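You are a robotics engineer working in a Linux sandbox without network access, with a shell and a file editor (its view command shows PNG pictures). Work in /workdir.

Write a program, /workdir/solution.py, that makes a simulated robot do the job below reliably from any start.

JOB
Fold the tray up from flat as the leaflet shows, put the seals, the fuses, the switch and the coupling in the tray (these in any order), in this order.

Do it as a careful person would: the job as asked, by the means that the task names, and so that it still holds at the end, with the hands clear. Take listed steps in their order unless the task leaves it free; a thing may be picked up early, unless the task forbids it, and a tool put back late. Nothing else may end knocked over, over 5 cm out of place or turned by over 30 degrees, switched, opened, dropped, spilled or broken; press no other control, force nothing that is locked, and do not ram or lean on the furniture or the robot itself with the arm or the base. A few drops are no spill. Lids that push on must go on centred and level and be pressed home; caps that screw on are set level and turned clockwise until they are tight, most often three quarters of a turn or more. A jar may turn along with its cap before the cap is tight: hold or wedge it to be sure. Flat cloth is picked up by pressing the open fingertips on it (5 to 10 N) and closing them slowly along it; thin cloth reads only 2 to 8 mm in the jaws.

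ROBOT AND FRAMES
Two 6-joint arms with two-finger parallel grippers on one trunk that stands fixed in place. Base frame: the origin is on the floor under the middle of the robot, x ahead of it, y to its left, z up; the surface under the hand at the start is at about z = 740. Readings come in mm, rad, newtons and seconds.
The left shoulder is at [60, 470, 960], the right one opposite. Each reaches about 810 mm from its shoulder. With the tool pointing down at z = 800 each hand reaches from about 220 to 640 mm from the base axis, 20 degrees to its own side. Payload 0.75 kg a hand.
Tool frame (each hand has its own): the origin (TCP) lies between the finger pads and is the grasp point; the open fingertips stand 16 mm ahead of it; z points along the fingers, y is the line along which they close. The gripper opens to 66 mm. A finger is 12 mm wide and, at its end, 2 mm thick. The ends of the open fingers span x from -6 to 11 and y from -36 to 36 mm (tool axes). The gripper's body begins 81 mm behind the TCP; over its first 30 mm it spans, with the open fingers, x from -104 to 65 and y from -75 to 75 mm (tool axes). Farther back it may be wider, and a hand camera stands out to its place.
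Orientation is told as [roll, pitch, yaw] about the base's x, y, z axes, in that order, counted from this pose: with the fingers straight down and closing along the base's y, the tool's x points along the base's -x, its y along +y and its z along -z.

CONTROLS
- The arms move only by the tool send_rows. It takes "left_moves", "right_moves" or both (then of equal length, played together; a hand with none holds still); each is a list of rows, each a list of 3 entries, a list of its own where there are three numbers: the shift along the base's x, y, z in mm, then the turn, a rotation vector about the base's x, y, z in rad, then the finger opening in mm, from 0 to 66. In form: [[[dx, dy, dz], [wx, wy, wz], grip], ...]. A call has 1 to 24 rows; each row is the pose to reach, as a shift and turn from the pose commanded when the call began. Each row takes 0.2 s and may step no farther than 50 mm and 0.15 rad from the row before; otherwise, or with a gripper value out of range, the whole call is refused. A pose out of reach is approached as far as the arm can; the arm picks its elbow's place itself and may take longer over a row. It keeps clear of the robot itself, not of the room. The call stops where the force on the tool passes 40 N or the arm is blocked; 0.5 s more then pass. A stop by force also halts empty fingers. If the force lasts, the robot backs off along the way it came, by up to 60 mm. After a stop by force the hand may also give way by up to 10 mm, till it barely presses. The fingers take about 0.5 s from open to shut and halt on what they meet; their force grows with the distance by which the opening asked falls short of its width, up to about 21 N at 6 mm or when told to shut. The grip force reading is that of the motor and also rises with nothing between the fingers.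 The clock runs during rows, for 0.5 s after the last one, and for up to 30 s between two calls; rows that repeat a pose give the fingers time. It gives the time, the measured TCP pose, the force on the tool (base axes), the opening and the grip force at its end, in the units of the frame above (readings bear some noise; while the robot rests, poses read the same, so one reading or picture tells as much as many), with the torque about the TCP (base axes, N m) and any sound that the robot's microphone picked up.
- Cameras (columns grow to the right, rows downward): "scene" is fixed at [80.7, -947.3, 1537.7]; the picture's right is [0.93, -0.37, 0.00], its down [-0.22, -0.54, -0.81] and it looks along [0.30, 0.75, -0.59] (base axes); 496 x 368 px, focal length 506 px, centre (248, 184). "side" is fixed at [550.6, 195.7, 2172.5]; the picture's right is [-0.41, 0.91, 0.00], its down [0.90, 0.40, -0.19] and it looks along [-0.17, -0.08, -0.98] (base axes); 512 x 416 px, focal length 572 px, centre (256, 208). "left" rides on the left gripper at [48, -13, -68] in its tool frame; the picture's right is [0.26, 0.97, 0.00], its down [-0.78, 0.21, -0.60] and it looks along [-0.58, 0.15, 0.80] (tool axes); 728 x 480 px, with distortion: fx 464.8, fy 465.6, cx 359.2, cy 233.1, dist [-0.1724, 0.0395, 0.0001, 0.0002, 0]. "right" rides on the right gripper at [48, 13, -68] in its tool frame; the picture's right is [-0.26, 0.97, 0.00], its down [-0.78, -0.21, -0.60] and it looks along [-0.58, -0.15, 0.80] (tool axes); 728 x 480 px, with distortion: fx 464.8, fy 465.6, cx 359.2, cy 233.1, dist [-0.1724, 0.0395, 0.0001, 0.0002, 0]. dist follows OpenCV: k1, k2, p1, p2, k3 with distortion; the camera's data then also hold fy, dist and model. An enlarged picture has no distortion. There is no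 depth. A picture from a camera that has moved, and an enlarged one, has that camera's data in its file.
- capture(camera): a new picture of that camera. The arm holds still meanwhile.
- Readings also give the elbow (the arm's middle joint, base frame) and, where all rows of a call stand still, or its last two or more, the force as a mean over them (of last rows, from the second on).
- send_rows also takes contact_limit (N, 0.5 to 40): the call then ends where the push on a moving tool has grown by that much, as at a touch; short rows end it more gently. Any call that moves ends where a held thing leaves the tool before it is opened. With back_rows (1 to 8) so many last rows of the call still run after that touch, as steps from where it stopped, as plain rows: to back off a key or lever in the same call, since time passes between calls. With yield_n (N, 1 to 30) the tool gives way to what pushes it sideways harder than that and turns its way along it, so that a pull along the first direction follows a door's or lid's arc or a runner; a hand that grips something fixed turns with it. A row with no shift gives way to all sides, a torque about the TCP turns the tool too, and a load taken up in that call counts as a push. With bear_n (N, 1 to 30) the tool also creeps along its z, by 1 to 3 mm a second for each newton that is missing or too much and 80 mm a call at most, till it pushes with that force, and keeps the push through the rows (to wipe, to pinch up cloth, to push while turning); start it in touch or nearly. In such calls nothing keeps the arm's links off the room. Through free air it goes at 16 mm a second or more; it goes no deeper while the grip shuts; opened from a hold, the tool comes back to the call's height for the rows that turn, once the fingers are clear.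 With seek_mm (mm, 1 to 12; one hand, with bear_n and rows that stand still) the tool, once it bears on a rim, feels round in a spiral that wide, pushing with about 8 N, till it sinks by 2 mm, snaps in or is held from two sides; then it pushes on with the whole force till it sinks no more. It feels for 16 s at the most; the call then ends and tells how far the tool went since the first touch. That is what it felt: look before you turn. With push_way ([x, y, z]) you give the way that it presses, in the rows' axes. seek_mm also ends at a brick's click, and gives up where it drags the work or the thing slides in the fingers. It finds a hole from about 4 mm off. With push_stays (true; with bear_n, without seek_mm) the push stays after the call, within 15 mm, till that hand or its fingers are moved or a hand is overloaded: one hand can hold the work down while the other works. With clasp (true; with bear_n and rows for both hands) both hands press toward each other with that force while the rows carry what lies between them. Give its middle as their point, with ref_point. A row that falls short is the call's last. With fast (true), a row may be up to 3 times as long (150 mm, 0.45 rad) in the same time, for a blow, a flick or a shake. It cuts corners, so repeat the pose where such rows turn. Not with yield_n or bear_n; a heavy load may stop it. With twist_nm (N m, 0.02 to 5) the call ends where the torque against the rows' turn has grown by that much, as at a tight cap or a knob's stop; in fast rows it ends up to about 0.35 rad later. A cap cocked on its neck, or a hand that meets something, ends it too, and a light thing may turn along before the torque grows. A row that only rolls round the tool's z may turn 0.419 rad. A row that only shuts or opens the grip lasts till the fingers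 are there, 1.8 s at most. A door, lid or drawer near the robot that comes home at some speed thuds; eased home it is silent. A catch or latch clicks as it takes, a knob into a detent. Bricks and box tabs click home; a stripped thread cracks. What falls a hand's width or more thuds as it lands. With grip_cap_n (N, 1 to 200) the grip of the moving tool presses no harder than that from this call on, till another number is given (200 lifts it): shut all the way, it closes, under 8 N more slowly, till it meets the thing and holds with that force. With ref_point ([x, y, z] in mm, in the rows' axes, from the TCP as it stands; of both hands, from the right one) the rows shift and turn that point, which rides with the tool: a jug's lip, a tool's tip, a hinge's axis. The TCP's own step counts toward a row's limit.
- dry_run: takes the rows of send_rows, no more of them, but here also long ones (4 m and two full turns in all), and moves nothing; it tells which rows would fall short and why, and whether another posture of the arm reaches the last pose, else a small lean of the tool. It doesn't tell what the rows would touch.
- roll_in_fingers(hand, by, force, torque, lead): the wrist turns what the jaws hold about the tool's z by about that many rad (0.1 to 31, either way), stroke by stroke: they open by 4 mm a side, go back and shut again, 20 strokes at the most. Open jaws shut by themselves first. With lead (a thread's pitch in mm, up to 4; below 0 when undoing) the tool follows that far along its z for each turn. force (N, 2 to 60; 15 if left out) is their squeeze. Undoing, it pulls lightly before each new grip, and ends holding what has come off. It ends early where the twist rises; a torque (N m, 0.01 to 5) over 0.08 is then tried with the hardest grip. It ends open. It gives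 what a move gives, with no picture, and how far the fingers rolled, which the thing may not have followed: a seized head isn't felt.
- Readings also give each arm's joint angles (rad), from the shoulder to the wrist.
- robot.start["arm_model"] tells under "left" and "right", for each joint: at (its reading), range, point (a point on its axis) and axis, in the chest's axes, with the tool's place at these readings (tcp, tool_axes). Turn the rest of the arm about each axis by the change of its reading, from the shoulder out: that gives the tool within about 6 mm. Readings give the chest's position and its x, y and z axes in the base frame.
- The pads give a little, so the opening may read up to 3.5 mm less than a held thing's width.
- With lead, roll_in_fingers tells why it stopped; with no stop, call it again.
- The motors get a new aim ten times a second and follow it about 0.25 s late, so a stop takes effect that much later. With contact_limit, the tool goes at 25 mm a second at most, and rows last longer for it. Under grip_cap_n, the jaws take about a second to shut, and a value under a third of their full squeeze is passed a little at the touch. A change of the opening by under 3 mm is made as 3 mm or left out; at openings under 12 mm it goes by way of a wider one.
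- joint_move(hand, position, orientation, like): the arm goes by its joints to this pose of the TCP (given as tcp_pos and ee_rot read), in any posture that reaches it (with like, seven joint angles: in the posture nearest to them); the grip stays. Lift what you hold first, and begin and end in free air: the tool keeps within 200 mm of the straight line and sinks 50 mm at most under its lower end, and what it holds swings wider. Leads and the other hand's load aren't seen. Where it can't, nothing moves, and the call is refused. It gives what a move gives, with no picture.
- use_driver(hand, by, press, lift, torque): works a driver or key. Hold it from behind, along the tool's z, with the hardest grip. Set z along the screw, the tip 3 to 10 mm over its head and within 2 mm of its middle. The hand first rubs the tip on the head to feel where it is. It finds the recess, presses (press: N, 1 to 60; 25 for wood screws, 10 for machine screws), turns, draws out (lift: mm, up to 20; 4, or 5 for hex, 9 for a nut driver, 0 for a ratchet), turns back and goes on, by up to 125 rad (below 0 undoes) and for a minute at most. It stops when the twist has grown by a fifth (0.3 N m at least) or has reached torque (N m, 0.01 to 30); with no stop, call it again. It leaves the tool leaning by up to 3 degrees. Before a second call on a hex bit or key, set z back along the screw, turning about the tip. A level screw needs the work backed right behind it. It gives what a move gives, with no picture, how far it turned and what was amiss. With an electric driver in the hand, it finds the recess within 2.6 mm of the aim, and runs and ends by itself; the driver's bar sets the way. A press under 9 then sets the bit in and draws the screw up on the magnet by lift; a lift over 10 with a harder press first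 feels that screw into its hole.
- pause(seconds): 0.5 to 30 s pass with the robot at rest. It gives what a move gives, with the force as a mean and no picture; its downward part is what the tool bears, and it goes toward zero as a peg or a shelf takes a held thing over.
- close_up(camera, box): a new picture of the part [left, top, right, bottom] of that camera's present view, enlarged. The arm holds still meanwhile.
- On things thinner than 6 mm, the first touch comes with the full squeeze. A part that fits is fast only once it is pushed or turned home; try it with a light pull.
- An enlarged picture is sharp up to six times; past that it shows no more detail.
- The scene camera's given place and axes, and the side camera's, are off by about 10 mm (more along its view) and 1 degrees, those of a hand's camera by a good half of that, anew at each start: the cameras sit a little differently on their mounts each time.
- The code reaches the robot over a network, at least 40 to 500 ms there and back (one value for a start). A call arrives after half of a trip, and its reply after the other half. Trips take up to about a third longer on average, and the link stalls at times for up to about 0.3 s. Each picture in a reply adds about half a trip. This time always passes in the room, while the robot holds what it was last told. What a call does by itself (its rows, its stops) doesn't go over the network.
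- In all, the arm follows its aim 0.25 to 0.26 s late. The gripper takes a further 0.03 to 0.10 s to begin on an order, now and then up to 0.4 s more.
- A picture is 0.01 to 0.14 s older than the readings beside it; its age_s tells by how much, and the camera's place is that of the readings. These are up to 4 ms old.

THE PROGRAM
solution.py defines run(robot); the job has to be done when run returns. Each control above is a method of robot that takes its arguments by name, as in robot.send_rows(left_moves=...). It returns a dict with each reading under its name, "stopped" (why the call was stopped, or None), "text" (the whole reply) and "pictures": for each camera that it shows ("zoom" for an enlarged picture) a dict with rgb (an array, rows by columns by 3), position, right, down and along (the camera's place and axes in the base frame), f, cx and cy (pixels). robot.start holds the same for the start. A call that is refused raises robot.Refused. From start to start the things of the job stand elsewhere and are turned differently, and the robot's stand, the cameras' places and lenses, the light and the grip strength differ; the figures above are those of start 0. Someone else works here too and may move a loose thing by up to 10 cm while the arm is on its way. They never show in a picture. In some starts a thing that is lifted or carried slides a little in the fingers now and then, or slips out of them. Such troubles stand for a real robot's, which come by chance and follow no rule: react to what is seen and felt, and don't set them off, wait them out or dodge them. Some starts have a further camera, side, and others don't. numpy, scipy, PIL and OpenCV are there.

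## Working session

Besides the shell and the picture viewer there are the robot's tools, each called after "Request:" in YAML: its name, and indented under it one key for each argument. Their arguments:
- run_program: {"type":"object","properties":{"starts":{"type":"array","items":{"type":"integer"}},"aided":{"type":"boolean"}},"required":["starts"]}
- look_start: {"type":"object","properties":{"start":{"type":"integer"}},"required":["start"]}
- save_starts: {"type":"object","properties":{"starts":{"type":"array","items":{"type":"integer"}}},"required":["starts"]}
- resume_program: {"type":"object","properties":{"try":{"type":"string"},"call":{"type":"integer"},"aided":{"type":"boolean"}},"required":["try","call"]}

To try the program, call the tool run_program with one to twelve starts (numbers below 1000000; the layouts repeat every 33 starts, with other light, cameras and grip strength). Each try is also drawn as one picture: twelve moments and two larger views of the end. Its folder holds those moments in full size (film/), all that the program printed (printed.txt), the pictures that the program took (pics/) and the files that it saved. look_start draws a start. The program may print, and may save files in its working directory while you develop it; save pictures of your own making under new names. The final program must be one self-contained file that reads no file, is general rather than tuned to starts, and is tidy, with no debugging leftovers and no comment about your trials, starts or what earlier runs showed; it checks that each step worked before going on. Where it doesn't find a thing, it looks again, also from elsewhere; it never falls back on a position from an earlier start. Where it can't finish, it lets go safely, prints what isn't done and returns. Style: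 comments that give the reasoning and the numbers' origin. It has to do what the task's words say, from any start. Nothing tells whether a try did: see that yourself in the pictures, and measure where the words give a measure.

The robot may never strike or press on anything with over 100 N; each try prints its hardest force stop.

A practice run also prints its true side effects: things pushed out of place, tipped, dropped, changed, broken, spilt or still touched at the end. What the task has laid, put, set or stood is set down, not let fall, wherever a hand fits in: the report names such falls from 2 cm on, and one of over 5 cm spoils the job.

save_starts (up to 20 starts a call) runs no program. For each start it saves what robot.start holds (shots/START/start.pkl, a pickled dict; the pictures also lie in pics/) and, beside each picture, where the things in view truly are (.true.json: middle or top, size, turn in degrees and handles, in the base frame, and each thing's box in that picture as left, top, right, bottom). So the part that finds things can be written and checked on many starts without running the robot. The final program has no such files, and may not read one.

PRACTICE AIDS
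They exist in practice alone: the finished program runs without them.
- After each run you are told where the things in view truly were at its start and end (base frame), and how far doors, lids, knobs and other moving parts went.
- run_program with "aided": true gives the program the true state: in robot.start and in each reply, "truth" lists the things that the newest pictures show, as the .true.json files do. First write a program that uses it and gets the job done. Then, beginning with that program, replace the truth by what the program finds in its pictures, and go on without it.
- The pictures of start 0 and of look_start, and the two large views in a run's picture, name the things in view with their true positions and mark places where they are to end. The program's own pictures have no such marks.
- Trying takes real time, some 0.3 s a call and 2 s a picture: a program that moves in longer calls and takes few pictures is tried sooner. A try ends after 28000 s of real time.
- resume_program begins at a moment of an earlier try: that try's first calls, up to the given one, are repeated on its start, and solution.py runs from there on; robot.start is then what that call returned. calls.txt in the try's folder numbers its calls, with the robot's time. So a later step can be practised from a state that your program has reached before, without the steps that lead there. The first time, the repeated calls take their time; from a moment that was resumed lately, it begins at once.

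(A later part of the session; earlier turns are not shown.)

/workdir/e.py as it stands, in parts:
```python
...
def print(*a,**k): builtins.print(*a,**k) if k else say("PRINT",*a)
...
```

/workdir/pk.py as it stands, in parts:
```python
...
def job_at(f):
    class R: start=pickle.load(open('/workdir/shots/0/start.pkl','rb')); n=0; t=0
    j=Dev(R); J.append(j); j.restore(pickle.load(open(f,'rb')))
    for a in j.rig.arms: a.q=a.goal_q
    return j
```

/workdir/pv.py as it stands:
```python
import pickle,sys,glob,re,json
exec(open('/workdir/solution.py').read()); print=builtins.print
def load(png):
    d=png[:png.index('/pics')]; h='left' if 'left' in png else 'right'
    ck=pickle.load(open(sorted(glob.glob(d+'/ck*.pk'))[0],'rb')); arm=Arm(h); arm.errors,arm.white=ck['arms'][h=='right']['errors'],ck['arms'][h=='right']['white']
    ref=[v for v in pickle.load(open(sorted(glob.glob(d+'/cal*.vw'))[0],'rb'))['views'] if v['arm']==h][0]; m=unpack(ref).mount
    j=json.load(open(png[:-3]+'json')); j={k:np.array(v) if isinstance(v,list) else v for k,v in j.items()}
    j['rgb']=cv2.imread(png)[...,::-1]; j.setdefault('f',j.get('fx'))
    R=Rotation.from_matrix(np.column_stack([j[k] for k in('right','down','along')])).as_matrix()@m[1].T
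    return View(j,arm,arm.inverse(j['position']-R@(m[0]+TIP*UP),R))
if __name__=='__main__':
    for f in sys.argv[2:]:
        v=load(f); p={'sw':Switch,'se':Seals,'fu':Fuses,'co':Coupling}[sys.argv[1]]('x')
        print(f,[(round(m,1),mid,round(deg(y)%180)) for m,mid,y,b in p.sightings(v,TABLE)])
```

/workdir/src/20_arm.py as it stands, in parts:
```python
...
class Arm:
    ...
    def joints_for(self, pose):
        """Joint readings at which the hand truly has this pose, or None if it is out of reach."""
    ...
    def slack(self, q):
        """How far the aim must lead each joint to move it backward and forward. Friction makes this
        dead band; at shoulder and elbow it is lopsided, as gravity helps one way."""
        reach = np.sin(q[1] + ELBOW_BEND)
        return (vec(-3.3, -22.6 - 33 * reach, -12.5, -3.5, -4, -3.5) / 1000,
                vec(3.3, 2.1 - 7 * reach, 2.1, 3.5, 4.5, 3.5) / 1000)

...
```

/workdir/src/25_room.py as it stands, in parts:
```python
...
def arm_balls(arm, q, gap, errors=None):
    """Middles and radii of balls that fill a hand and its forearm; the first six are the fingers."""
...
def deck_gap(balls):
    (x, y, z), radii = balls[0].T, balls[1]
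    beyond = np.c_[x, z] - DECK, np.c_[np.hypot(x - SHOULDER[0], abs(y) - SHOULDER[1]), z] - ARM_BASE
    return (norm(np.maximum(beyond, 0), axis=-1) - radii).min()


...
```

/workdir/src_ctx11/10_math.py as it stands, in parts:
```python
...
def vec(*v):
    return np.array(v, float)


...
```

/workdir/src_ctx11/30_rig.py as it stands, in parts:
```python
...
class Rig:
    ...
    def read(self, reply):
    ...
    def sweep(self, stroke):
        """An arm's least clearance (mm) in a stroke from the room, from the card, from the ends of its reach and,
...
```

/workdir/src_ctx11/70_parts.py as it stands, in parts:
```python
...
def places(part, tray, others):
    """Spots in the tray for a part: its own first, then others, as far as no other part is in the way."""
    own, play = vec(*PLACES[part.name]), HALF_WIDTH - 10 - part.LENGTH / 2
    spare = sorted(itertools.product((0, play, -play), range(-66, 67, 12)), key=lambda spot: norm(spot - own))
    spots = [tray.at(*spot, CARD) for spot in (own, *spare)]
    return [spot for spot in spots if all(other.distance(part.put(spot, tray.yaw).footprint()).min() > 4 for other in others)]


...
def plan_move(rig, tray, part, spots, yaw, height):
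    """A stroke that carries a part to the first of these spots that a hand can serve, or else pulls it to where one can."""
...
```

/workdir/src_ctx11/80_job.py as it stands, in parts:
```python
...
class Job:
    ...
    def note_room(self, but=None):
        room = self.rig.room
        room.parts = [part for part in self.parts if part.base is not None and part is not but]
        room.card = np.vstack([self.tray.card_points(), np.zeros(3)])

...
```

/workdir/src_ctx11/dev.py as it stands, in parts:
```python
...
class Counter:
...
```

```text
truly, at the start (base frame, mm): tray middle [350.0, -1.0, 741.0], turned -66.0 degrees; seals middle [395.0, 237.0, 751.0], turned -47.0 degrees; tray inside top [354.0, 1.0, 743.0], turned -66.0 degrees; fuses middle [490.0, -268.0, 750.0], turned -26.0 degrees; switch middle [591.0, 276.0, 752.0], turned -20.0 degrees; coupling middle [288.0, -280.0, 755.0], turned 6.0 degrees; tray left back ear middle [380.0, 160.0, 741.0], turned to 0.0 degrees (shut 90.0, open 0.0); tray left outer wall middle [296.0, 123.0, 741.0], turned to 0.0 degrees (shut 90.0, open 0.0); tray left wall top middle [284.0, 150.0, 741.0], turned to 0.0 degrees (shut 90.0, open 0.0); tray left inner wall middle [272.0, 177.0, 741.0], turned to 0.0 degrees (shut 90.0, open 0.0); tray back wall middle [436.0, 37.0, 741.0], turned to 0.0 degrees (shut 90.0, open 0.0); tray left front ear middle [212.0, 85.0, 741.0], turned to 0.0 degrees (shut 90.0, open 0.0); tray right front ear middle [321.0, -161.0, 741.0], turned to 0.0 degrees (shut 90.0, open 0.0); tray front wall middle [265.0, -38.0, 741.0], turned to 0.0 degrees (shut 90.0, open 0.0); tray right outer wall middle [405.0, -124.0, 741.0], turned to 0.0 degrees (shut 90.0, open 0.0); tray right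 wall top middle [417.0, -151.0, 741.0], turned to 0.0 degrees (shut 90.0, open 0.0)
truly, at the end (base frame, mm): tray middle [367.0, 41.0, 741.0], turned -95.0 degrees; seals middle [372.0, 85.0, 754.0], turned -5.0 degrees; tray inside top [371.0, 41.0, 743.0], turned -95.0 degrees; fuses middle [387.0, -17.0, 753.0], turned -5.0 degrees; switch middle [384.0, 33.0, 755.0], turned -5.0 degrees; coupling middle [335.0, -13.0, 758.0], turned 2.0 degrees; tray left wall top middle [376.0, 146.0, 795.0], turned to 89.3 degrees (shut 90.0, open 0.0); tray left front ear middle [339.0, 149.0, 767.0], turned to 89.6 degrees (shut 90.0, open 0.0); tray left outer wall middle [376.0, 149.0, 768.0], turned to 89.5 degrees (shut 90.0, open 0.0); tray left inner wall middle [376.0, 142.0, 769.0], turned to 89.9 degrees (shut 90.0, open 0.0); tray left back ear middle [413.0, 142.0, 767.0], turned to 89.6 degrees (shut 90.0, open 0.0); tray right wall top middle [358.0, -64.0, 794.0], turned to 91.2 degrees (shut 90.0, open 0.0); tray right outer wall middle [358.0, -67.0, 768.0], turned to 89.5 degrees (shut 90.0, open 0.0); tray right front ear middle [321.0, -61.0, 767.0], turned to 89.6 degrees (shut 90.0, open 0.0); tray right inner wall middle [359.0, -60.0, 768.0], turned to 88.0 degrees (shut 90.0, open 0.0); tray right back ear middle [395.0, -67.0, 767.0], turned to 89.6 degrees (shut 90.0, open 0.0)
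truly, parts that move: tray left back ear turns from 90 (shut) to 0 (open) degrees: 0 at the start, -52.3 to 160 on the way, 89.6 at the end; tray left outer wall turns from 90 (shut) to 0 (open) degrees: 0 at the start, 0 to 90.5 on the way, 89.5 at the end; tray left wall top turns from 90 (shut) to 0 (open) degrees: 0 at the start, 0 to 90.1 on the way, 89.3 at the end; tray left inner wall turns from 90 (shut) to 0 (open) degrees: 0 at the start, 0 to 109.7 on the way, 89.9 at the end; tray back wall turns from 90 (shut) to 0 (open) degrees: 0 at the start, -0.5 to 154.3 on the way, 90.4 at the end; tray left front ear turns from 90 (shut) to 0 (open) degrees: 0 at the start, -69.7 to 161.5 on the way, 89.6 at the end; tray right front ear turns from 90 (shut) to 0 (open) degrees: 0 at the start, -69.7 to 161.6 on the way, 89.6 at the end; tray front wall turns from 90 (shut) to 0 (open) degrees: 0 at the start, 0 to 158.7 on the way, 89.3 at the end

start 97: the program ran to its end; ended at 1284 s after 551 calls; force stops 0; side effects: none; picture: runs/080_start97/film.png
truly, at the start (base frame, mm): tray middle [467.0, -146.0, 741.0], turned -62.0 degrees; seals middle [455.0, 216.0, 751.0], turned 142.0 degrees; tray inside top [470.0, -145.0, 743.0], turned -62.0 degrees; fuses middle [512.0, -468.0, 750.0], turned -54.0 degrees; switch middle [341.0, 193.0, 752.0], turned -96.0 degrees; coupling middle [305.0, -204.0, 755.0], turned 137.0 degrees; tray left inner wall middle [374.0, 25.0, 741.0], turned to 0.0 degrees (shut 90.0, open 0.0); tray right front ear middle [450.0, -308.0, 741.0], turned to 0.0 degrees (shut 90.0, open 0.0); tray left wall top middle [388.0, -1.0, 741.0], turned to 0.0 degrees (shut 90.0, open 0.0); tray left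 outer wall middle [403.0, -28.0, 741.0], turned to 0.0 degrees (shut 90.0, open 0.0); tray right outer wall middle [531.0, -265.0, 741.0], turned to 0.0 degrees (shut 90.0, open 0.0); tray left front ear middle [322.0, -72.0, 741.0], turned to 0.0 degrees (shut 90.0, open 0.0); tray right wall top middle [545.0, -292.0, 741.0], turned to 0.0 degrees (shut 90.0, open 0.0); tray left back ear middle [484.0, 16.0, 741.0], turned to 0.0 degrees (shut 90.0, open 0.0); tray right inner wall middle [559.0, -317.0, 741.0], turned to 0.0 degrees (shut 90.0, open 0.0); tray front wall middle [385.0, -191.0, 741.0], turned to 0.0 degrees (shut 90.0, open 0.0)
truly, at the end (base frame, mm): tray middle [396.0, -6.0, 741.0], turned -94.0 degrees; seals middle [403.0, 40.0, 754.0], turned 176.0 degrees; tray inside top [400.0, -7.0, 743.0], turned -94.0 degrees; fuses middle [416.0, -63.0, 753.0], turned -4.0 degrees; switch middle [382.0, -10.0, 755.0], turned 175.0 degrees; coupling middle [364.0, -59.0, 758.0], turned 133.0 degrees; tray right wall top middle [389.0, -111.0, 794.0], turned to 91.1 degrees (shut 90.0, open 0.0); tray right front ear middle [352.0, -109.0, 767.0], turned to 89.6 degrees (shut 90.0, open 0.0); tray right outer wall middle [388.0, -115.0, 768.0], turned to 89.5 degrees (shut 90.0, open 0.0); tray left wall top middle [404.0, 99.0, 795.0], turned to 90.2 degrees (shut 90.0, open 0.0); tray right inner wall middle [389.0, -108.0, 768.0], turned to 88.2 degrees (shut 90.0, open 0.0); tray left front ear middle [367.0, 101.0, 767.0], turned to 89.6 degrees (shut 90.0, open 0.0); tray right back ear middle [426.0, -114.0, 767.0], turned to 89.6 degrees (shut 90.0, open 0.0); tray left outer wall middle [404.0, 102.0, 768.0], turned to 89.5 degrees (shut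 90.0, open 0.0); tray left inner wall middle [403.0, 95.0, 768.0], turned to 89.0 degrees (shut 90.0, open 0.0); tray left back ear middle [441.0, 96.0, 767.0], turned to 89.6 degrees (shut 90.0, open 0.0)
truly, parts that move: tray left inner wall turns from 90 (shut) to 0 (open) degrees: 0 at the start, 0 to 109.8 on the way, 89 at the end; tray right front ear turns from 90 (shut) to 0 (open) degrees: 0 at the start, -63 to 160.9 on the way, 89.6 at the end; tray left wall top turns from 90 (shut) to 0 (open) degrees: 0 at the start, 0 to 90.4 on the way, 90.2 at the end; tray left outer wall turns from 90 (shut) to 0 (open) degrees: 0 at the start, 0 to 90.5 on the way, 89.5 at the end; tray right outer wall turns from 90 (shut) to 0 (open) degrees: 0 at the start, 0 to 90.5 on the way, 89.5 at the end; tray left front ear turns from 90 (shut) to 0 (open) degrees: 0 at the start, -63 to 163 on the way, 89.6 at the end; tray right wall top turns from 90 (shut) to 0 (open) degrees: 0 at the start, 0 to 91.1 on the way, 91.1 at the end; tray left back ear turns from 90 (shut) to 0 (open) degrees: 0 at the start, -68.4 to 160.6 on the way, 89.6 at the end

start 98: the program ran to its end; ended at 1235 s after 551 calls; force stops 0; side effects: none; picture: runs/080_start98/film.png
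truly, at the start (base frame, mm): tray middle [363.0, 12.0, 741.0], turned -108.0 degrees; seals middle [394.0, 312.0, 751.0], turned -112.0 degrees; tray inside top [366.0, 11.0, 743.0], turned -108.0 degrees; fuses middle [224.0, -287.0, 750.0], turned 141.0 degrees; switch middle [269.0, 280.0, 752.0], turned -62.0 degrees; coupling middle [503.0, -32.0, 755.0], turned 173.0 degrees; tray left inner wall middle [423.0, 196.0, 741.0], turned to 0.0 degrees (shut 90.0, open 0.0); tray left wall top middle [414.0, 169.0, 741.0], turned to 0.0 degrees (shut 90.0, open 0.0); tray left front ear middle [317.0, 168.0, 741.0], turned to 0.0 degrees (shut 90.0, open 0.0); tray left outer wall middle [405.0, 140.0, 741.0], turned to 0.0 degrees (shut 90.0, open 0.0); tray left back ear middle [492.0, 111.0, 741.0], turned to 0.0 degrees (shut 90.0, open 0.0); tray right front ear middle [234.0, -87.0, 741.0], turned to 0.0 degrees (shut 90.0, open 0.0); tray front wall middle [274.0, 41.0, 741.0], turned to 0.0 degrees (shut 90.0, open 0.0); tray right outer wall middle [321.0, -116.0, 741.0], turned to 0.0 degrees (shut 90.0, open 0.0); tray right wall top middle [311.0, -145.0, 741.0], turned to 0.0 degrees (shut 90.0, open 0.0); tray right inner wall middle [302.0, -173.0, 741.0], turned to 0.0 degrees (shut 90.0, open 0.0)
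truly, at the end (base frame, mm): tray middle [384.0, 5.0, 741.0], turned -87.0 degrees; seals middle [385.0, 54.0, 754.0], turned -177.0 degrees; tray inside top [388.0, 5.0, 743.0], turned -87.0 degrees; fuses middle [411.0, -49.0, 753.0], turned -177.0 degrees; switch middle [399.0, -1.0, 755.0], turned 3.0 degrees; coupling middle [357.0, -51.0, 758.0], turned 127.0 degrees; tray left wall top middle [379.0, 110.0, 795.0], turned to 89.2 degrees (shut 90.0, open 0.0); tray left front ear middle [342.0, 108.0, 767.0], turned to 89.6 degrees (shut 90.0, open 0.0); tray left outer wall middle [379.0, 114.0, 768.0], turned to 89.5 degrees (shut 90.0, open 0.0); tray left inner wall middle [379.0, 106.0, 769.0], turned to 90.0 degrees (shut 90.0, open 0.0); tray right wall top middle [389.0, -100.0, 795.0], turned to 89.8 degrees (shut 90.0, open 0.0); tray left back ear middle [416.0, 112.0, 767.0], turned to 89.6 degrees (shut 90.0, open 0.0); tray right front ear middle [352.0, -102.0, 767.0], turned to 89.6 degrees (shut 90.0, open 0.0); tray right outer wall middle [389.0, -103.0, 768.0], turned to 89.5 degrees (shut 90.0, open 0.0); tray right inner wall middle [389.0, -96.0, 768.0], turned to 89.4 degrees (shut 90.0, open 0.0); tray right back ear middle [426.0, -98.0, 767.0], turned to 89.6 degrees (shut 90.0, open 0.0)
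truly, parts that move: tray left inner wall turns from 90 (shut) to 0 (open) degrees: 0 at the start, 0 to 109.6 on the way, 90 at the end; tray left wall top turns from 90 (shut) to 0 (open) degrees: 0 at the start, 0 to 90.5 on the way, 89.2 at the end; tray left front ear turns from 90 (shut) to 0 (open) degrees: 0 at the start, -69.2 to 161.1 on the way, 89.6 at the end; tray left outer wall turns from 90 (shut) to 0 (open) degrees: 0 at the start, 0 to 90.5 on the way, 89.5 at the end; tray left back ear turns from 90 (shut) to 0 (open) degrees: 0 at the start, -61.5 to 161 on the way, 89.6 at the end; tray right front ear turns from 90 (shut) to 0 (open) degrees: 0 at the start, -69.6 to 162.9 on the way, 89.6 at the end; tray front wall turns from 90 (shut) to 0 (open) degrees: 0 at the start, -0.1 to 158.6 on the way, 89.4 at the end; tray right outer wall turns from 90 (shut) to 0 (open) degrees: 0 at the start, 0 to 90.5 on the way, 89.5 at the end
```

```bash
cd /workdir && python3 brief.py 080 | sed -E 's/ turn@[0-9]+[lr]\(e..=(8[3-9]|9[0-5])\)/ t/g; s/@[0-9]+([lr])/\1/g' | cut -c1-700
```

```text
080_start86  OV cal10/1.2 front 201.0 place 391 aside@40se aside@58sw earl(e-+=12) slidel tipl
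   !! STOP call 133 send_rows stopped in row 7 (left hand): the held thing left the tool; the commanded pose is now the measured one
  
   PRINT While trying to lift a long wall: stopped in row 7 (left hand): the held thing left the tool; the commanded pose is now the measured one
   tipl(w+=20) pushl(w+=86) tipl(w-=20) pushl(w-=85) t t t t tipEr(o+=13) rolll**(o+=89) pressl tipEl(o-=14) rollr**(o-=90) pressr pack@488sw pack@510se pack@532fu pack@552co
   undone [] calls 572 t 1293 real 1676
080_start87  OV cal10/1.4 front 249.0 place 388 aside@40sw aside@56co earr(e+-=12) slider tipr(w-=20) pushl F35(w-=81) tipl(w+=20) pushr(w+=89) t t t t tipEr(o+=14) rolll**(o+=89,w-=86) pressl tipEl(o-=15) rollr
   !! STOP call 411 send_rows stopped in row 12 (left hand): the force on the tool passed its limit at 40 N (the readings are from after the stop); the c
  
   PRINT While trying to roll an end wall over the ears: stopped in row 12 (left hand): the force on the tool passed its limit at 40 N (the readings are 
   rollr**(o-=90) pressr pack@452sw pack@472se pack@491fu pack@515co
   undone [] calls 535 t 1316 real 1706
080_start88  OV cal10/1.1 front 252.0 place 388 aside@39sw aside@58se aside@75fu earl(e-+=11) slidel tipl(w+=18) pushl(w+=89) tipl(w-=20) pushl(w-=85) t t t t tipEr(o+=14) rolll**(o+=90) pressl tipEl(o-=13) rollr**(o-=90) pressr pack@455sw pack@477se pack@498fu pack@516co
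   undone [] calls 533 t 1334 real 1665
080_start89  OV cal10/1.1 front 249.0 place 388 earr(e--=12) slider tipr(w+=19) pushl(w+=87) tipl(w-=19) pushr F34(w-=83) t t t t tipEr(o+=14) rolll**(o+=90) pressl tipEl(o-=15) rollr**(o-=90) pressr pack@436sw pack@458se pack@479fu pack@501co
   undone [] calls 523 t 1174 real 1546
080_start91  OV cal10/1.2 front 177.0 place 387 aside@41sw aside@60fu aside@76co earl(e-+=11) slidel tipl F37
   !! STOP call 155 send_rows stopped in row 11 (left hand): the held thing left the tool; the commanded pose is now the measured one
  
   PRINT While trying to lift a long wall: stopped in row 11 (left hand): the held thing left the tool; the commanded pose is now the measured one
   tipl(w+=20) pushl(w+=87) tipl(w-=19) pushl(w-=84) t t t t tipEr(o+=13) rolll**(o+=90) pressl tipEl(o-=12) rollr**(o-=88) pressr pack@520sw
   no hold at call 547 gap 0.0
   aside@538se OV pack@567fu pack@590co
   !! STOP call 622 send_rows stopped in row 8 (left hand): the held thing left the tool; the commanded pose is now the measured one
  
   no hold at call 622 gap 21.2
   aside@612se
   PRINT While trying to pack the seals: stopped in row 8 (left hand): the held thing left the tool; the commanded pose is now the measured one
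   OV pack@645se
   undone [] calls 669 t 1453 real 1778
080_start92  OV cal10/1.3 front 174.0 place 388 aside@39sw aside@55co earl(e-+=11) slidel tipl(w+=20) pushl(w+=87) tipl(w-=20) pushl(w-=85) t t t t tipEr(o+=14) rolll**(o+=90) pressl tipEl(o-=14) rollr**(o-=88) pressr pack@452sw pack@472se
   pull r [ 230. -319.  740.] to [ 275. -319.  740.] z [-0.3 -0.3 -0.9]
   pack@491fu pack@522co
   undone [] calls 543 t 1265 real 1663
080_start93  OV cal10/0.7 front 207.0 place 391 aside@40se aside@57sw earr(e+-=12) slider tipr(w-=21) pushr(w-=85) tipl(w+=22) pushr(w+=89) t t t t tipEr(o+=15) rolll**(o+=89) pressl tipEl(o-=14) rollr**(o-=89) pressr pack@440sw pack@459se pack@479fu pack@496co
   undone [] calls 516 t 1230 real 1605
080_start94  OV cal10/0.9 front 177.0 place 382 aside@41sw earl(e++=12) slidel tipl(w-=19) pushl(w-=84) tipr(w+=20) pushl(w+=88) t t t t tipEr F33(o+=14) rolll**(o+=90) pressl tipEl(o-=13) rollr**(o-=88) pressr pack@437sw pack@459se pack@483fu pack@505co
   undone [] calls 527 t 1209 real 1556
080_start95  OV cal10/1.4 front 177.0 place 394
   no hold at call 50 gap 0.0
   aside@40sw aside@52sw aside@69co earl(e++=11) slidel tipl(w-=20) pushl(w-=85) tipl(w+=21) pushl(w+=91) t t t t tipEr(o+=15) rolll**(o+=89) pressl tipEl(o-=15) rollr**(o-=90) pressr pack@462sw pack@485se pack@508fu pack@532co
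   undone [] calls 555 t 1293 real 1650
080_start96  OV cal10/0.9 front 204.0 place 394 aside@41se earl(e++=12) slidel tipl
   !! STOP call 109 send_rows stopped in row 9 (left hand): the held thing left the tool; the commanded pose is now the measured one
  
   PRINT While trying to lift a long wall: stopped in row 9 (left hand): the held thing left the tool; the commanded pose is now the measured one
   tipl(w-=20) pushl(w-=85) tipr(w+=20) pushl(w+=89) t t t turnr
   PRINT While trying to turn an ear in: the right hand can't reach [ 269. -129.  791.]
   t tipEr(o+=15) rolll**(o+=89) pressl tipEl(o-=15) rollr**(o-=87) pressr pack@465sw pack@486se pack@505fu pack@522co
   undone [] calls 540 t 1293 real 1677
080_start97  OV cal10/1.5 front 243.0 place 388 aside@39se aside@54sw aside@67co earr(e--=11) slider tipr(w+=19) pushr(w+=89) tipr(w-=20) pushr(w-=84) t t t t tipEr(o+=15) rolll**(o+=86) pressl tipEl(o-=15) rollr**(o-=89) pressr pack@459sw pack@482se pack@505fu pack@528co
   undone [] calls 551 t 1284 real 1653
080_start98  OV cal10/13.9 cal9/0.7 front 174.0 place 382 aside@40se aside@54co earl(e-+=11) slidel tipl(w+=20) pushl(w+=88) tipl(w-=20) pushl(w-=84) t t t t tipEr(o+=14) rolll**(o+=89) pressl tipEl(o-=13) rollr**(o-=89) pressr pack@445sw pack@468se
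   !! call 499 right hand out of reach, approached as far as the arm can: row 2 (row 2: the arm would meet the robot's body; short by 6.0 mm and 0.0 rad)
   aside@492fu
   PRINT While trying to pack the fuses: a move was cut short
   pack@508co pack@529fu
   undone [] calls 551 t 1235 real 1623
```

View /workdir/runs/080_start87/film.png

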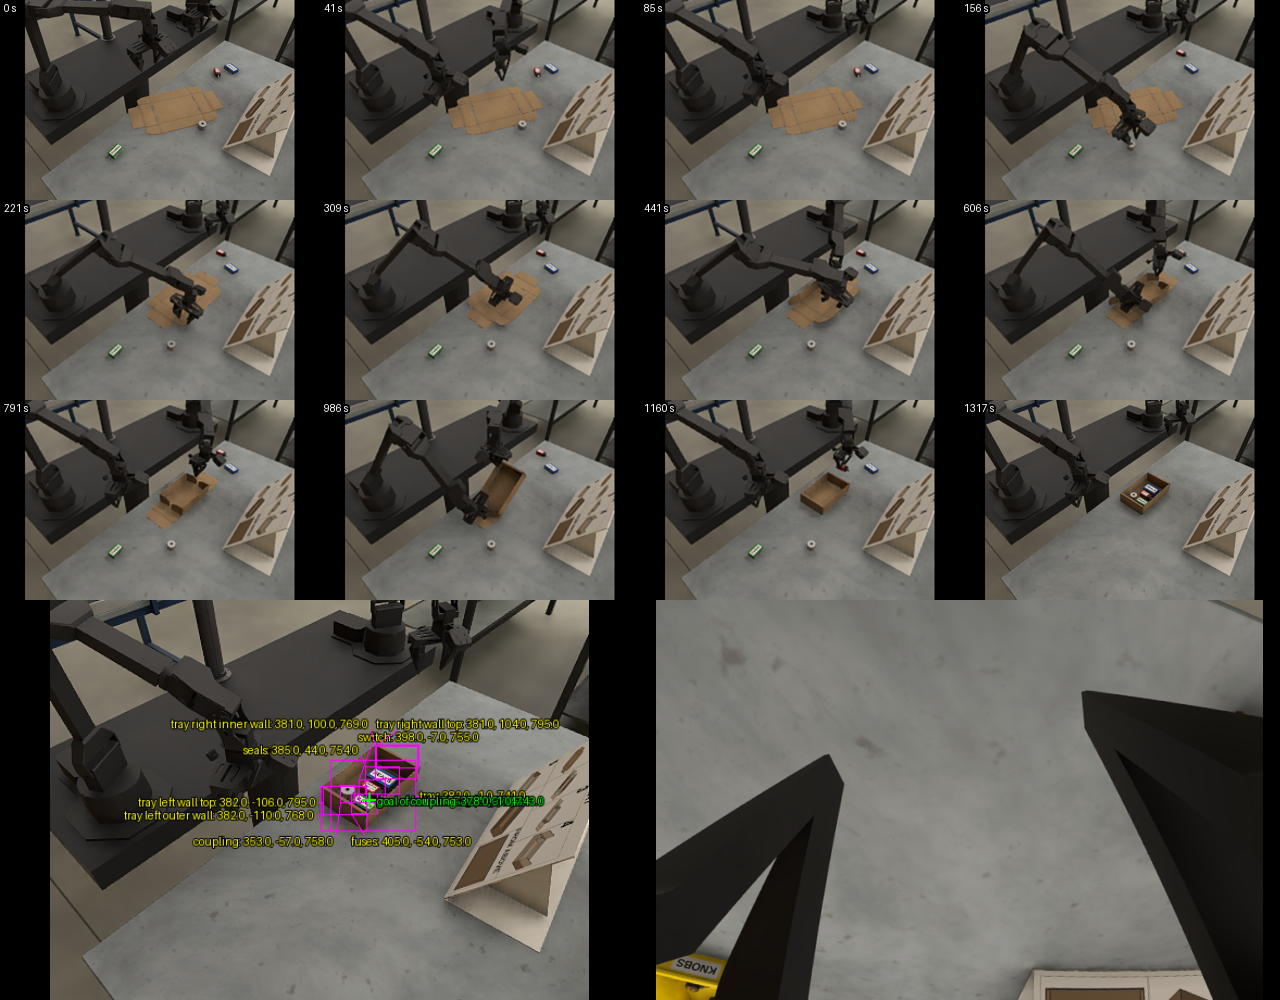

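```bash
cd /workdir && ls runs/080_start98 | head -30; grep -n "^ *49[5-9]\|^ *50[01]" runs/080_start98/calls.txt | cut -c1-400; tail -25 runs/080_start98/log.txt | cut -c1-200
```

```text
cal40.vw
calls.txt
ck109.pk
ck136.pk
ck161.pk
ck187.pk
ck211.pk
ck241.pk
ck268.pk
ck298.pk
ck325.pk
ck353.pk
ck375.pk
ck386.pk
ck40.pk
ck413.pk
ck433.pk
ck445.pk
ck468.pk
ck492.pk
ck508.pk
ck529.pk
ck86.pk
film
film.png
log.txt
look109.vw
look136.vw
look161.vw
look187.vw
495:495 1131.0 s send_rows
496:496 1131.8 s send_rows
497:497 1132.7 s send_rows
498:498 1133.5 s send_rows
499:499 1134.5 s send_rows
500:500 1137.8 s send_rows
501:501 1138.7 s joint_move
353 roll an end wall over the ears l 16
   !! call 367 heard: click, click
    383 10 3 o+=89 t+=85 i+=94 e--=86 | 0.95 
375 press an end wall home l 20
    383 10 3 t+=85 i+=94 e--=98 | 0.95 err 0.7 0.5 0.1 e-- true 88
386 lift an end wall l -4
    380 9 3 o-=13 | 0.94 err 0.6 -0.2 -0.1 e-- true 87
413 roll an end wall over the ears r 6
   !! call 425 heard: click, click
    384 13 3 e+-=90 o-=89 t-=85 i-=94 e--=90 | 0.95 
433 press an end wall home r 20
    384 13 3 t-=85 i-=94 | 0.95 
445 move switch [259. 299. 740.] -> [386.   6. 743.]
    384 13 3  | 0.88 
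468 move seals [480. 390. 740.] -> [384.  58. 743.]
    384 13 3  | 0.75 
   !! call 499 right hand out of reach, approached as far as the arm can: row 2 (row 2: the arm would meet the robot's body; short by 6.0 mm and 0.0 rad)
492 move fuses [ 228. -280.  740.] -> [ 226. -280.  740.]
PRINT While trying to pack the fuses: a move was cut short
    384 13 3  | 0.75 
508 move coupling [ 526. -240.  740.] -> [358. -43. 743.]
    384 13 3  | 0.69 
529 move fuses [ 227. -283.  740.] -> [412. -40. 743.]
    384 13 3  | 0.60 
undone [] calls 551 t 1235 real 1623
```

```bash
cd /workdir && cat pk.py; grep -n "^ *40[6-9]\|^ *41[0-3]" runs/080_start87/calls.txt | cut -c1-300
```

```text
import pickle,sys,glob,re,json
exec(open('/workdir/solution.py').read()); print=builtins.print
def job_at(f):
    class R: start=pickle.load(open('/workdir/shots/0/start.pkl','rb')); n=0; t=0
    j=Dev(R); J.append(j); j.restore(pickle.load(open(f,'rb')))
    for a in j.rig.arms: a.q=a.goal_q
    return j
406:406 1020.1 s send_rows
407:407 1027.3 s send_rows
408:408 1029.4 s send_rows
409:409 1031.0 s send_rows
410:410 1034.0 s send_rows
411:411 1037.1 s send_rows
412:412 1041.1 s send_rows
413:413 1045.1 s send_rows
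```

```bash
cd /workdir && cat > h1.py <<'E'
exec(open('/workdir/pk.py').read())
j=job_at('runs/080_start98/ck492.pk'); rig=j.rig
part=j.parts[2]; part.base=vec(226,-280,740)
j.note_room(but=part)
s=plan_move(rig,j.tray,part,places(part,j.tray,j.packed),j.tray.yaw,72)
print(type(s).__name__,s.arm.name,rig.sweep(s),s.cost)
for k in s.keys[:3]:
    q=s.arm.joints_for(k); b=arm_balls(s.arm,q,k.gap,np.zeros(18))
    print(k.tip,k.R[:,2],k.R[:,0],deck_gap(b))
k=s.pick;q=s.arm.joints_for(k); b=arm_balls(s.arm,q,k.gap,np.zeros(18)); print(np.c_[b[0],b[1]]); print(s.arm.slack(q)); lo,hi=s.arm.slack(q)
for l in (lo,hi): print(deck_gap(arm_balls(s.arm,q+l,k.gap,np.zeros(18))))
E
python3 h1.py
```

```text
Carry right 2.7744131928189404 6.976584746039837
[ 292.8 -332.8  876.9] [-0.2  0.2 -1. ] [ 0.8 -0.6 -0.2] 102.22720714404585
[ 222.2 -277.   748.1] [-0.2  0.2 -1. ] [ 0.8 -0.6 -0.2] 6.77441319281894
[ 222.2 -277.   820.1] [-0.2  0.2 -1. ] [ 0.8 -0.6 -0.2] 21.831844389656787
[[ 204.1 -315.9  772.1   10. ]
 [ 206.4 -322.5  796.6   15. ]
 [ 208.8 -329.1  821.1   20. ]
 [ 243.5 -265.6  768.7   10. ]
 [ 252.  -264.3  792.7   15. ]
 [ 260.5 -263.   816.7   20. ]
 [ 275.7 -253.4  853.5   20. ]
 [ 257.8 -276.2  855.    20. ]
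 [ 223.4 -320.2  858.    20. ]
 [ 205.5 -343.   859.5   20. ]
 [ 178.2 -247.4  885.3   28. ]
 [ 208.5 -271.8  875.8   28. ]
 [ 274.1 -326.1  832.6   24. ]
 [ 246.5 -301.   882.7   42. ]
 [ 255.2 -305.2  921.5   35. ]
 [ 263.  -309.   956.5   35. ]
 [ 244.4 -323.8 1011.5   32. ]
 [ 225.8 -338.5 1066.6   32. ]
 [ 207.2 -353.3 1121.6   32. ]
 [ 188.6 -368.  1176.7   32. ]]
(array([-0., -0., -0., -0., -0., -0.]), array([ 0., -0.,  0.,  0.,  0.,  0.]))
16.04921824524365
4.8958590635561166
```

```bash
cd /workdir && cat src/[0-9]*.py > /tmp/clean.py && (python3 -m pyflakes /tmp/clean.py 2>&1 | head); python3 - <<'E'
import ast,re,collections
s=open('/tmp/clean.py').read(); t=ast.parse(s)
names=collections.Counter(re.findall(r'[A-Za-z_][A-Za-z_0-9]*',s))
defs=set()
for n in ast.walk(t):
    if isinstance(n,(ast.FunctionDef,ast.ClassDef)): defs.add(n.name)
    if isinstance(n,ast.Name) and isinstance(n.ctx,ast.Store): defs.add(n.id)
    if isinstance(n,ast.Attribute) and isinstance(n.ctx,ast.Store): defs.add(n.attr)
    if isinstance(n,ast.arg): defs.add(n.arg)
print([d for d in defs if names[d]<2])
L=s.split('\n'); print(len(L), collections.Counter(len(l)//10*10 for l in L if len(l)>110))
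for i,l in enumerate(L):
    if len(l)>135: print(i+1,len(l))
E
head -c 300 src/35_tray.py | cat -A | head -3; tail -c 200 src/30_rig.py | cat -A | tail -4
```

```text
python3.13: No module named pyflakes
['rot_x']
2151 Counter({110: 74, 120: 48, 130: 26, 140: 10, 150: 3})
402 151
664 136
828 141
837 152
884 140
886 142
949 145
1095 138
1112 138
1390 141
1438 142
1551 139
1558 138
1706 138
1720 147
1742 138
1851 143
1871 150
1872 148
2139 141
# ---------------------------------------------------------------- the tray$
$
# Tray frame: origin on the bench under the middle of the floor, y along the tray, x across it, away$
    def look(self, arm):$
        return View(self.robot.capture(camera=arm.name)["pictures"][arm.name], arm, arm.q)$
$
$
```

```bash
cd /workdir; grep -n '.\{126,\}' src/[0-9]*.py | cut -c1-220; grep -n rot_x e.py src/dev.py mock.py pk.py pv.py
```

```text
src/30_rig.py:126:            poses = [arm.goal.but(shift) for shift in ((0, 0, 15), (25, 0, 15), (-25, 25 * arm.side, 15), (0, 40 * arm.side, 30))]
src/30_rig.py:165:        where it presses, from the bench's edge; none if a pose is out of reach or a joint would have to unwind. Notes the balls that the arm fills."""
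src/30_rig.py:212:            return min(min(self.room.gap(b), ball_gap(b, fixed), ball_gap(b, (self.room.card, 22)), b[0][:6, 2].min() - TABLE - 65, 12)
src/35_tray.py:29:        SHAPES["ear", s, end] = vec((117.3, 105), (114.8, 142.3), (101.6, 167.4), (73.5, 167.4), (69.8, 163.5), (69.8, 105)) * (s, end)
src/40_vision.py:82:        return self.place[:2] + (points - self.place)[..., :2] * (self.place[2] - z) / np.maximum(self.place[2] - points[..., 2:], 1)
src/40_vision.py:96:BENCH_MAP = np.stack(np.meshgrid(np.arange(60, 840, CELL), np.arange(-600, 600, CELL), TABLE + CARD, indexing="ij"), -1)[:, :, 0]
src/40_vision.py:103:        cells = (view.shadow(tray.on(name, np.c_[corners, np.full(len(corners), CARD / 2)]), TABLE + CARD) - BENCH_MAP[0, 0, :2]) / CELL
src/45_things.py:10:    inside = [(u, v, 0) for u in np.linspace(-202, 202, 13) for v in (10, 45, 110)] + [(u * 202, v, 0) for u in SIGNS for v in (25, 75, 150)]
src/45_things.py:19:        scores = np.array([sum(view.sample(vote, view.pixels(places[:, None] + points @ sheet_axes(yaw).T)) for view, vote in zip(views, votes)) * signs
src/45_things.py:66:        """Take the best sighting in the arms' reach, if it fits `within` so many mm, as the part's place. Returns whether there was one."""
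src/45_things.py:68:                for miss, middle, yaw, body in self.sightings(view, floor) if miss < within and 170 < middle[0] < 760 and abs(middle[1]) < 600
src/45_things.py:94:                fit = min((least_squares(misses, (*middle, yaw), x_scale=(1, 1, 0.03)) for yaw in (0, 1, 2)), key=lambda fit: fit.cost)
src/45_things.py:131:            bore, face = (view.sample(view.light, view.pixels(middle + np.vstack([r * ring for r in radii]))) for radii in ((1, 3), (8, 11, 14)))
src/45_things.py:149:    return BENCH_MAP[int(np.median(begins)), 0, 0], spots[(spots[:, 0] > 270) & (spots[:, 0] < 540) & (abs(spots[:, 1]) < 520)]
src/50_survey.py:41:                                        (1.2, 0, -0.4, 120), (1.9, 0.1, 0.3, 100), (0.7, 0.35, 0.9, 110), (1.3, 0.3, 0, 160)):
src/55_track.py:75:    """How well a tray fits the pictures, in mm of edge; a band of 10 mm that is rightly taken for card counts like an edge."""
src/55_track.py:76:    return sum(Outline(view, tray).support() + (view.card_map * silhouette(view, tray)).sum() * CELL ** 2 / 10 for view in views)
src/55_track.py:82:    loose = vec(*[0.003 if abs(angle) < 0.03 or name[0] != "wall" and tray.shut(name[-1]) else 0.1 for name, angle in tray.folds.items()])
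src/55_track.py:92:            found, normals, fall = nearest_falls(view, outline.points[which], outline.outs[which], outline.alongs[which], reach)
src/55_track.py:99:        x = least_squares(misses, x, loss="soft_l1", f_scale=max(0.5, reach / 8), x_scale=[1, 1, 0.01] + [0.2] * len(loose), max_nfev=8).x
src/55_track.py:114:            straight, curled = [(a, 0, 0) for a in range(0, 60, 4)], itertools.product((45, 52, 59), (20, 40, 55), (10, 35, 60))
src/60_fold.py:42:        """Keep the reading under this limit. The motors can slacken by some 10 N before the joints' friction lets the press fall."""
src/60_fold.py:82:    return [HoldWall(arm, tray, side, y, lean, flip, card) for y in (10, 35, 55) for lean in (0.2, 0.4, 0.55, 0.7) for flip in (1, -1)]
src/60_fold.py:105:        self.keys = [self.pose(self.LEVEL).but(80 * UP)] + [self.pose(a, self.PRESS) for a in np.linspace(self.LEVEL, self.ROLL, 4)]
src/60_fold.py:245:        pose = Pose(tray.on(("wall", side), side * (WALL_EDGE - 9), y * arm.side, CARD / 2), gripping(arm, tray, lean, flip), 30, (4, 0, -8))
src/60_fold.py:292:        self.swing = [self.swung(a) for a in vec(0, 1, 2, 3, 3, 2, 1, 0) * np.pi / 6] if bent_in(tray, side, arm.side) else []
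src/60_fold.py:293:        way = ([(a, self.pose(a)) for a in (self.start, (self.start + self.UPRIGHT) / 2)] + [(self.UPRIGHT, pose) for pose in self.swing[1:4]]
src/60_fold.py:304:        return Pose(upright.point + aside - 6 * np.sin(angle) * UP, R, self.GAP, (4, outer * (self.GAP / 2 + 1), 0), upright.push)
src/60_fold.py:313:            depth = min(self.DEPTH + 8 * load * np.clip((75 - angle) / 25, 0, 1), (WALL_EDGE - HALF_WIDTH) * np.sin(rad(angle)) - 2)
src/60_fold.py:314:            return Pose(tray.on(self.wall, self.side * (WALL_EDGE + off), self.y, 0), self.R, self.GAP, self.finger - depth * UP, push)
src/60_fold.py:349:    return [PushWall(arm, tray, side, y * arm.side, lean, flip, bend) for y in ys for lean in (0.1, 0.3, 0.5) for flip in (1, -1)]
src/60_fold.py:366:                                    wall: np.interp(t, (0, 0.2, 0.86, 0.97), (tray.angle(*wall), 85.5, 85.5, 95))}).panel(ear)
src/60_fold.py:406:            self.scoop, self.closing = [(angle, angle / 7.3) for angle in np.linspace(4, 90, 21)] + [(90, c) for c in range(17, 48, 5)], []
src/60_fold.py:413:        return turn(self.tray.way(0, self.tilt, 0)) @ self.tray.hand((0, -self.arm.side * np.sin(lean), -np.cos(lean)), (self.flip, 0, 0))
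src/60_fold.py:436:        return Pose(self.tray.at(0, (HALF_LENGTH + 1.1) * end, END_HEIGHT), R, 0, (4, outer * gap / 2, -depth), -self.DOWN * UP)
src/65_plan.py:23:    return tray.angle("wall", side) > (STANDING - 10 if max(tray.angle("ear", side, end) for end in SIGNS) > 45 else STANDING)
src/65_plan.py:63:        choice = rig.choose(wall_pushes(arm, tray, side, pushes, bend), floor_holds(rig.other(arm), tray, -12 * side, pins, card))
src/65_plan.py:70:    return Step("turn an ear in", turn_ear, rig.choose(ear_turns(arm, tray, side, 165), pins), tray.folded({("ear", side, arm.side): 86}))
src/65_plan.py:81:        return Step("press an end wall home", PressEnd.work, rig.choose(end_presses(arm, tray)), tray.folded(end_folds(end, HOME)))
src/65_plan.py:84:    choice = rig.choose(end_rolls(arm, tray), wall_holds(other, tray, side, card) if tray.angle("wall", side) < 86 and not tray.shut(-end) else [])
src/65_plan.py:106:            step = Step("lift an ear", StartEar.work, rig.choose(ear_starts(arm, tray, side)), tray.folded({("ear", side, arm.side): 12}))
src/65_plan.py:123:    # The first end closes only if one wall is nearly upright and the other is held so. While pushing them on helps, it is done.
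src/70_parts.py:65:    return [spot for spot in spots if all(other.distance(part.put(spot, tray.yaw).footprint()).min() > 4 for other in others)]
src/70_parts.py:69:    """Ways to bring a part to a spot so that it lies at the yaw `goal`, either way round, its underside `height` over the bench on the way."""
src/70_parts.py:73:        options += [Carry(arm, part, yaw, lean, play, spot, spin, height, card) for spin in (least, least - np.sign(least) * np.pi)
src/70_parts.py:79:    """Where no grip reaches a part, the shut fingertips, which can lean any way, press on its top and draw it along the bench."""
src/70_parts.py:87:        # At the end of its reach the hand has to lean far; it rights itself as the part comes nearer, or the wrist would stretch.
src/70_parts.py:89:        seeing, first, last = (looking(np.arctan2(out[1], out[0]), a, roll) for a in (min(lean, 0.5), lean, max(lean - gained / 220, min(lean, 0.4))))
src/70_parts.py:90:        self.start, self.end = (Pose(base + part.height * UP, R, 0, (lowest_corner(first), 0, 0)) for base, R in ((part.base, first), (spot, last)))
src/70_parts.py:114:        _, strokes = max((rig.choose(options(arm, *arguments, rig.room.card)) for arm in rig.arms), key=lambda choice: choice[0])
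src/70_parts.py:126:                and all(choose(carries, step, spots[0], yaw, height) for step in way[2:]) and (pull := choose(pulls, part, spot))):
src/80_job.py:27:        """Returns whether the pictures agree. The left hand has a second turn, which shows if the blank was moved meanwhile."""
src/80_job.py:82:        rig.glide({arm: max(watching_poses(arm, self.tray), key=lambda pose: min(rig.clearance(arm, pose), 25)) for arm in rig.arms})
src/80_job.py:229:        return ["fold the tray"] * (not self.folded) + [f"put the {part.name} in the tray" for part in self.parts if part not in self.packed]
```

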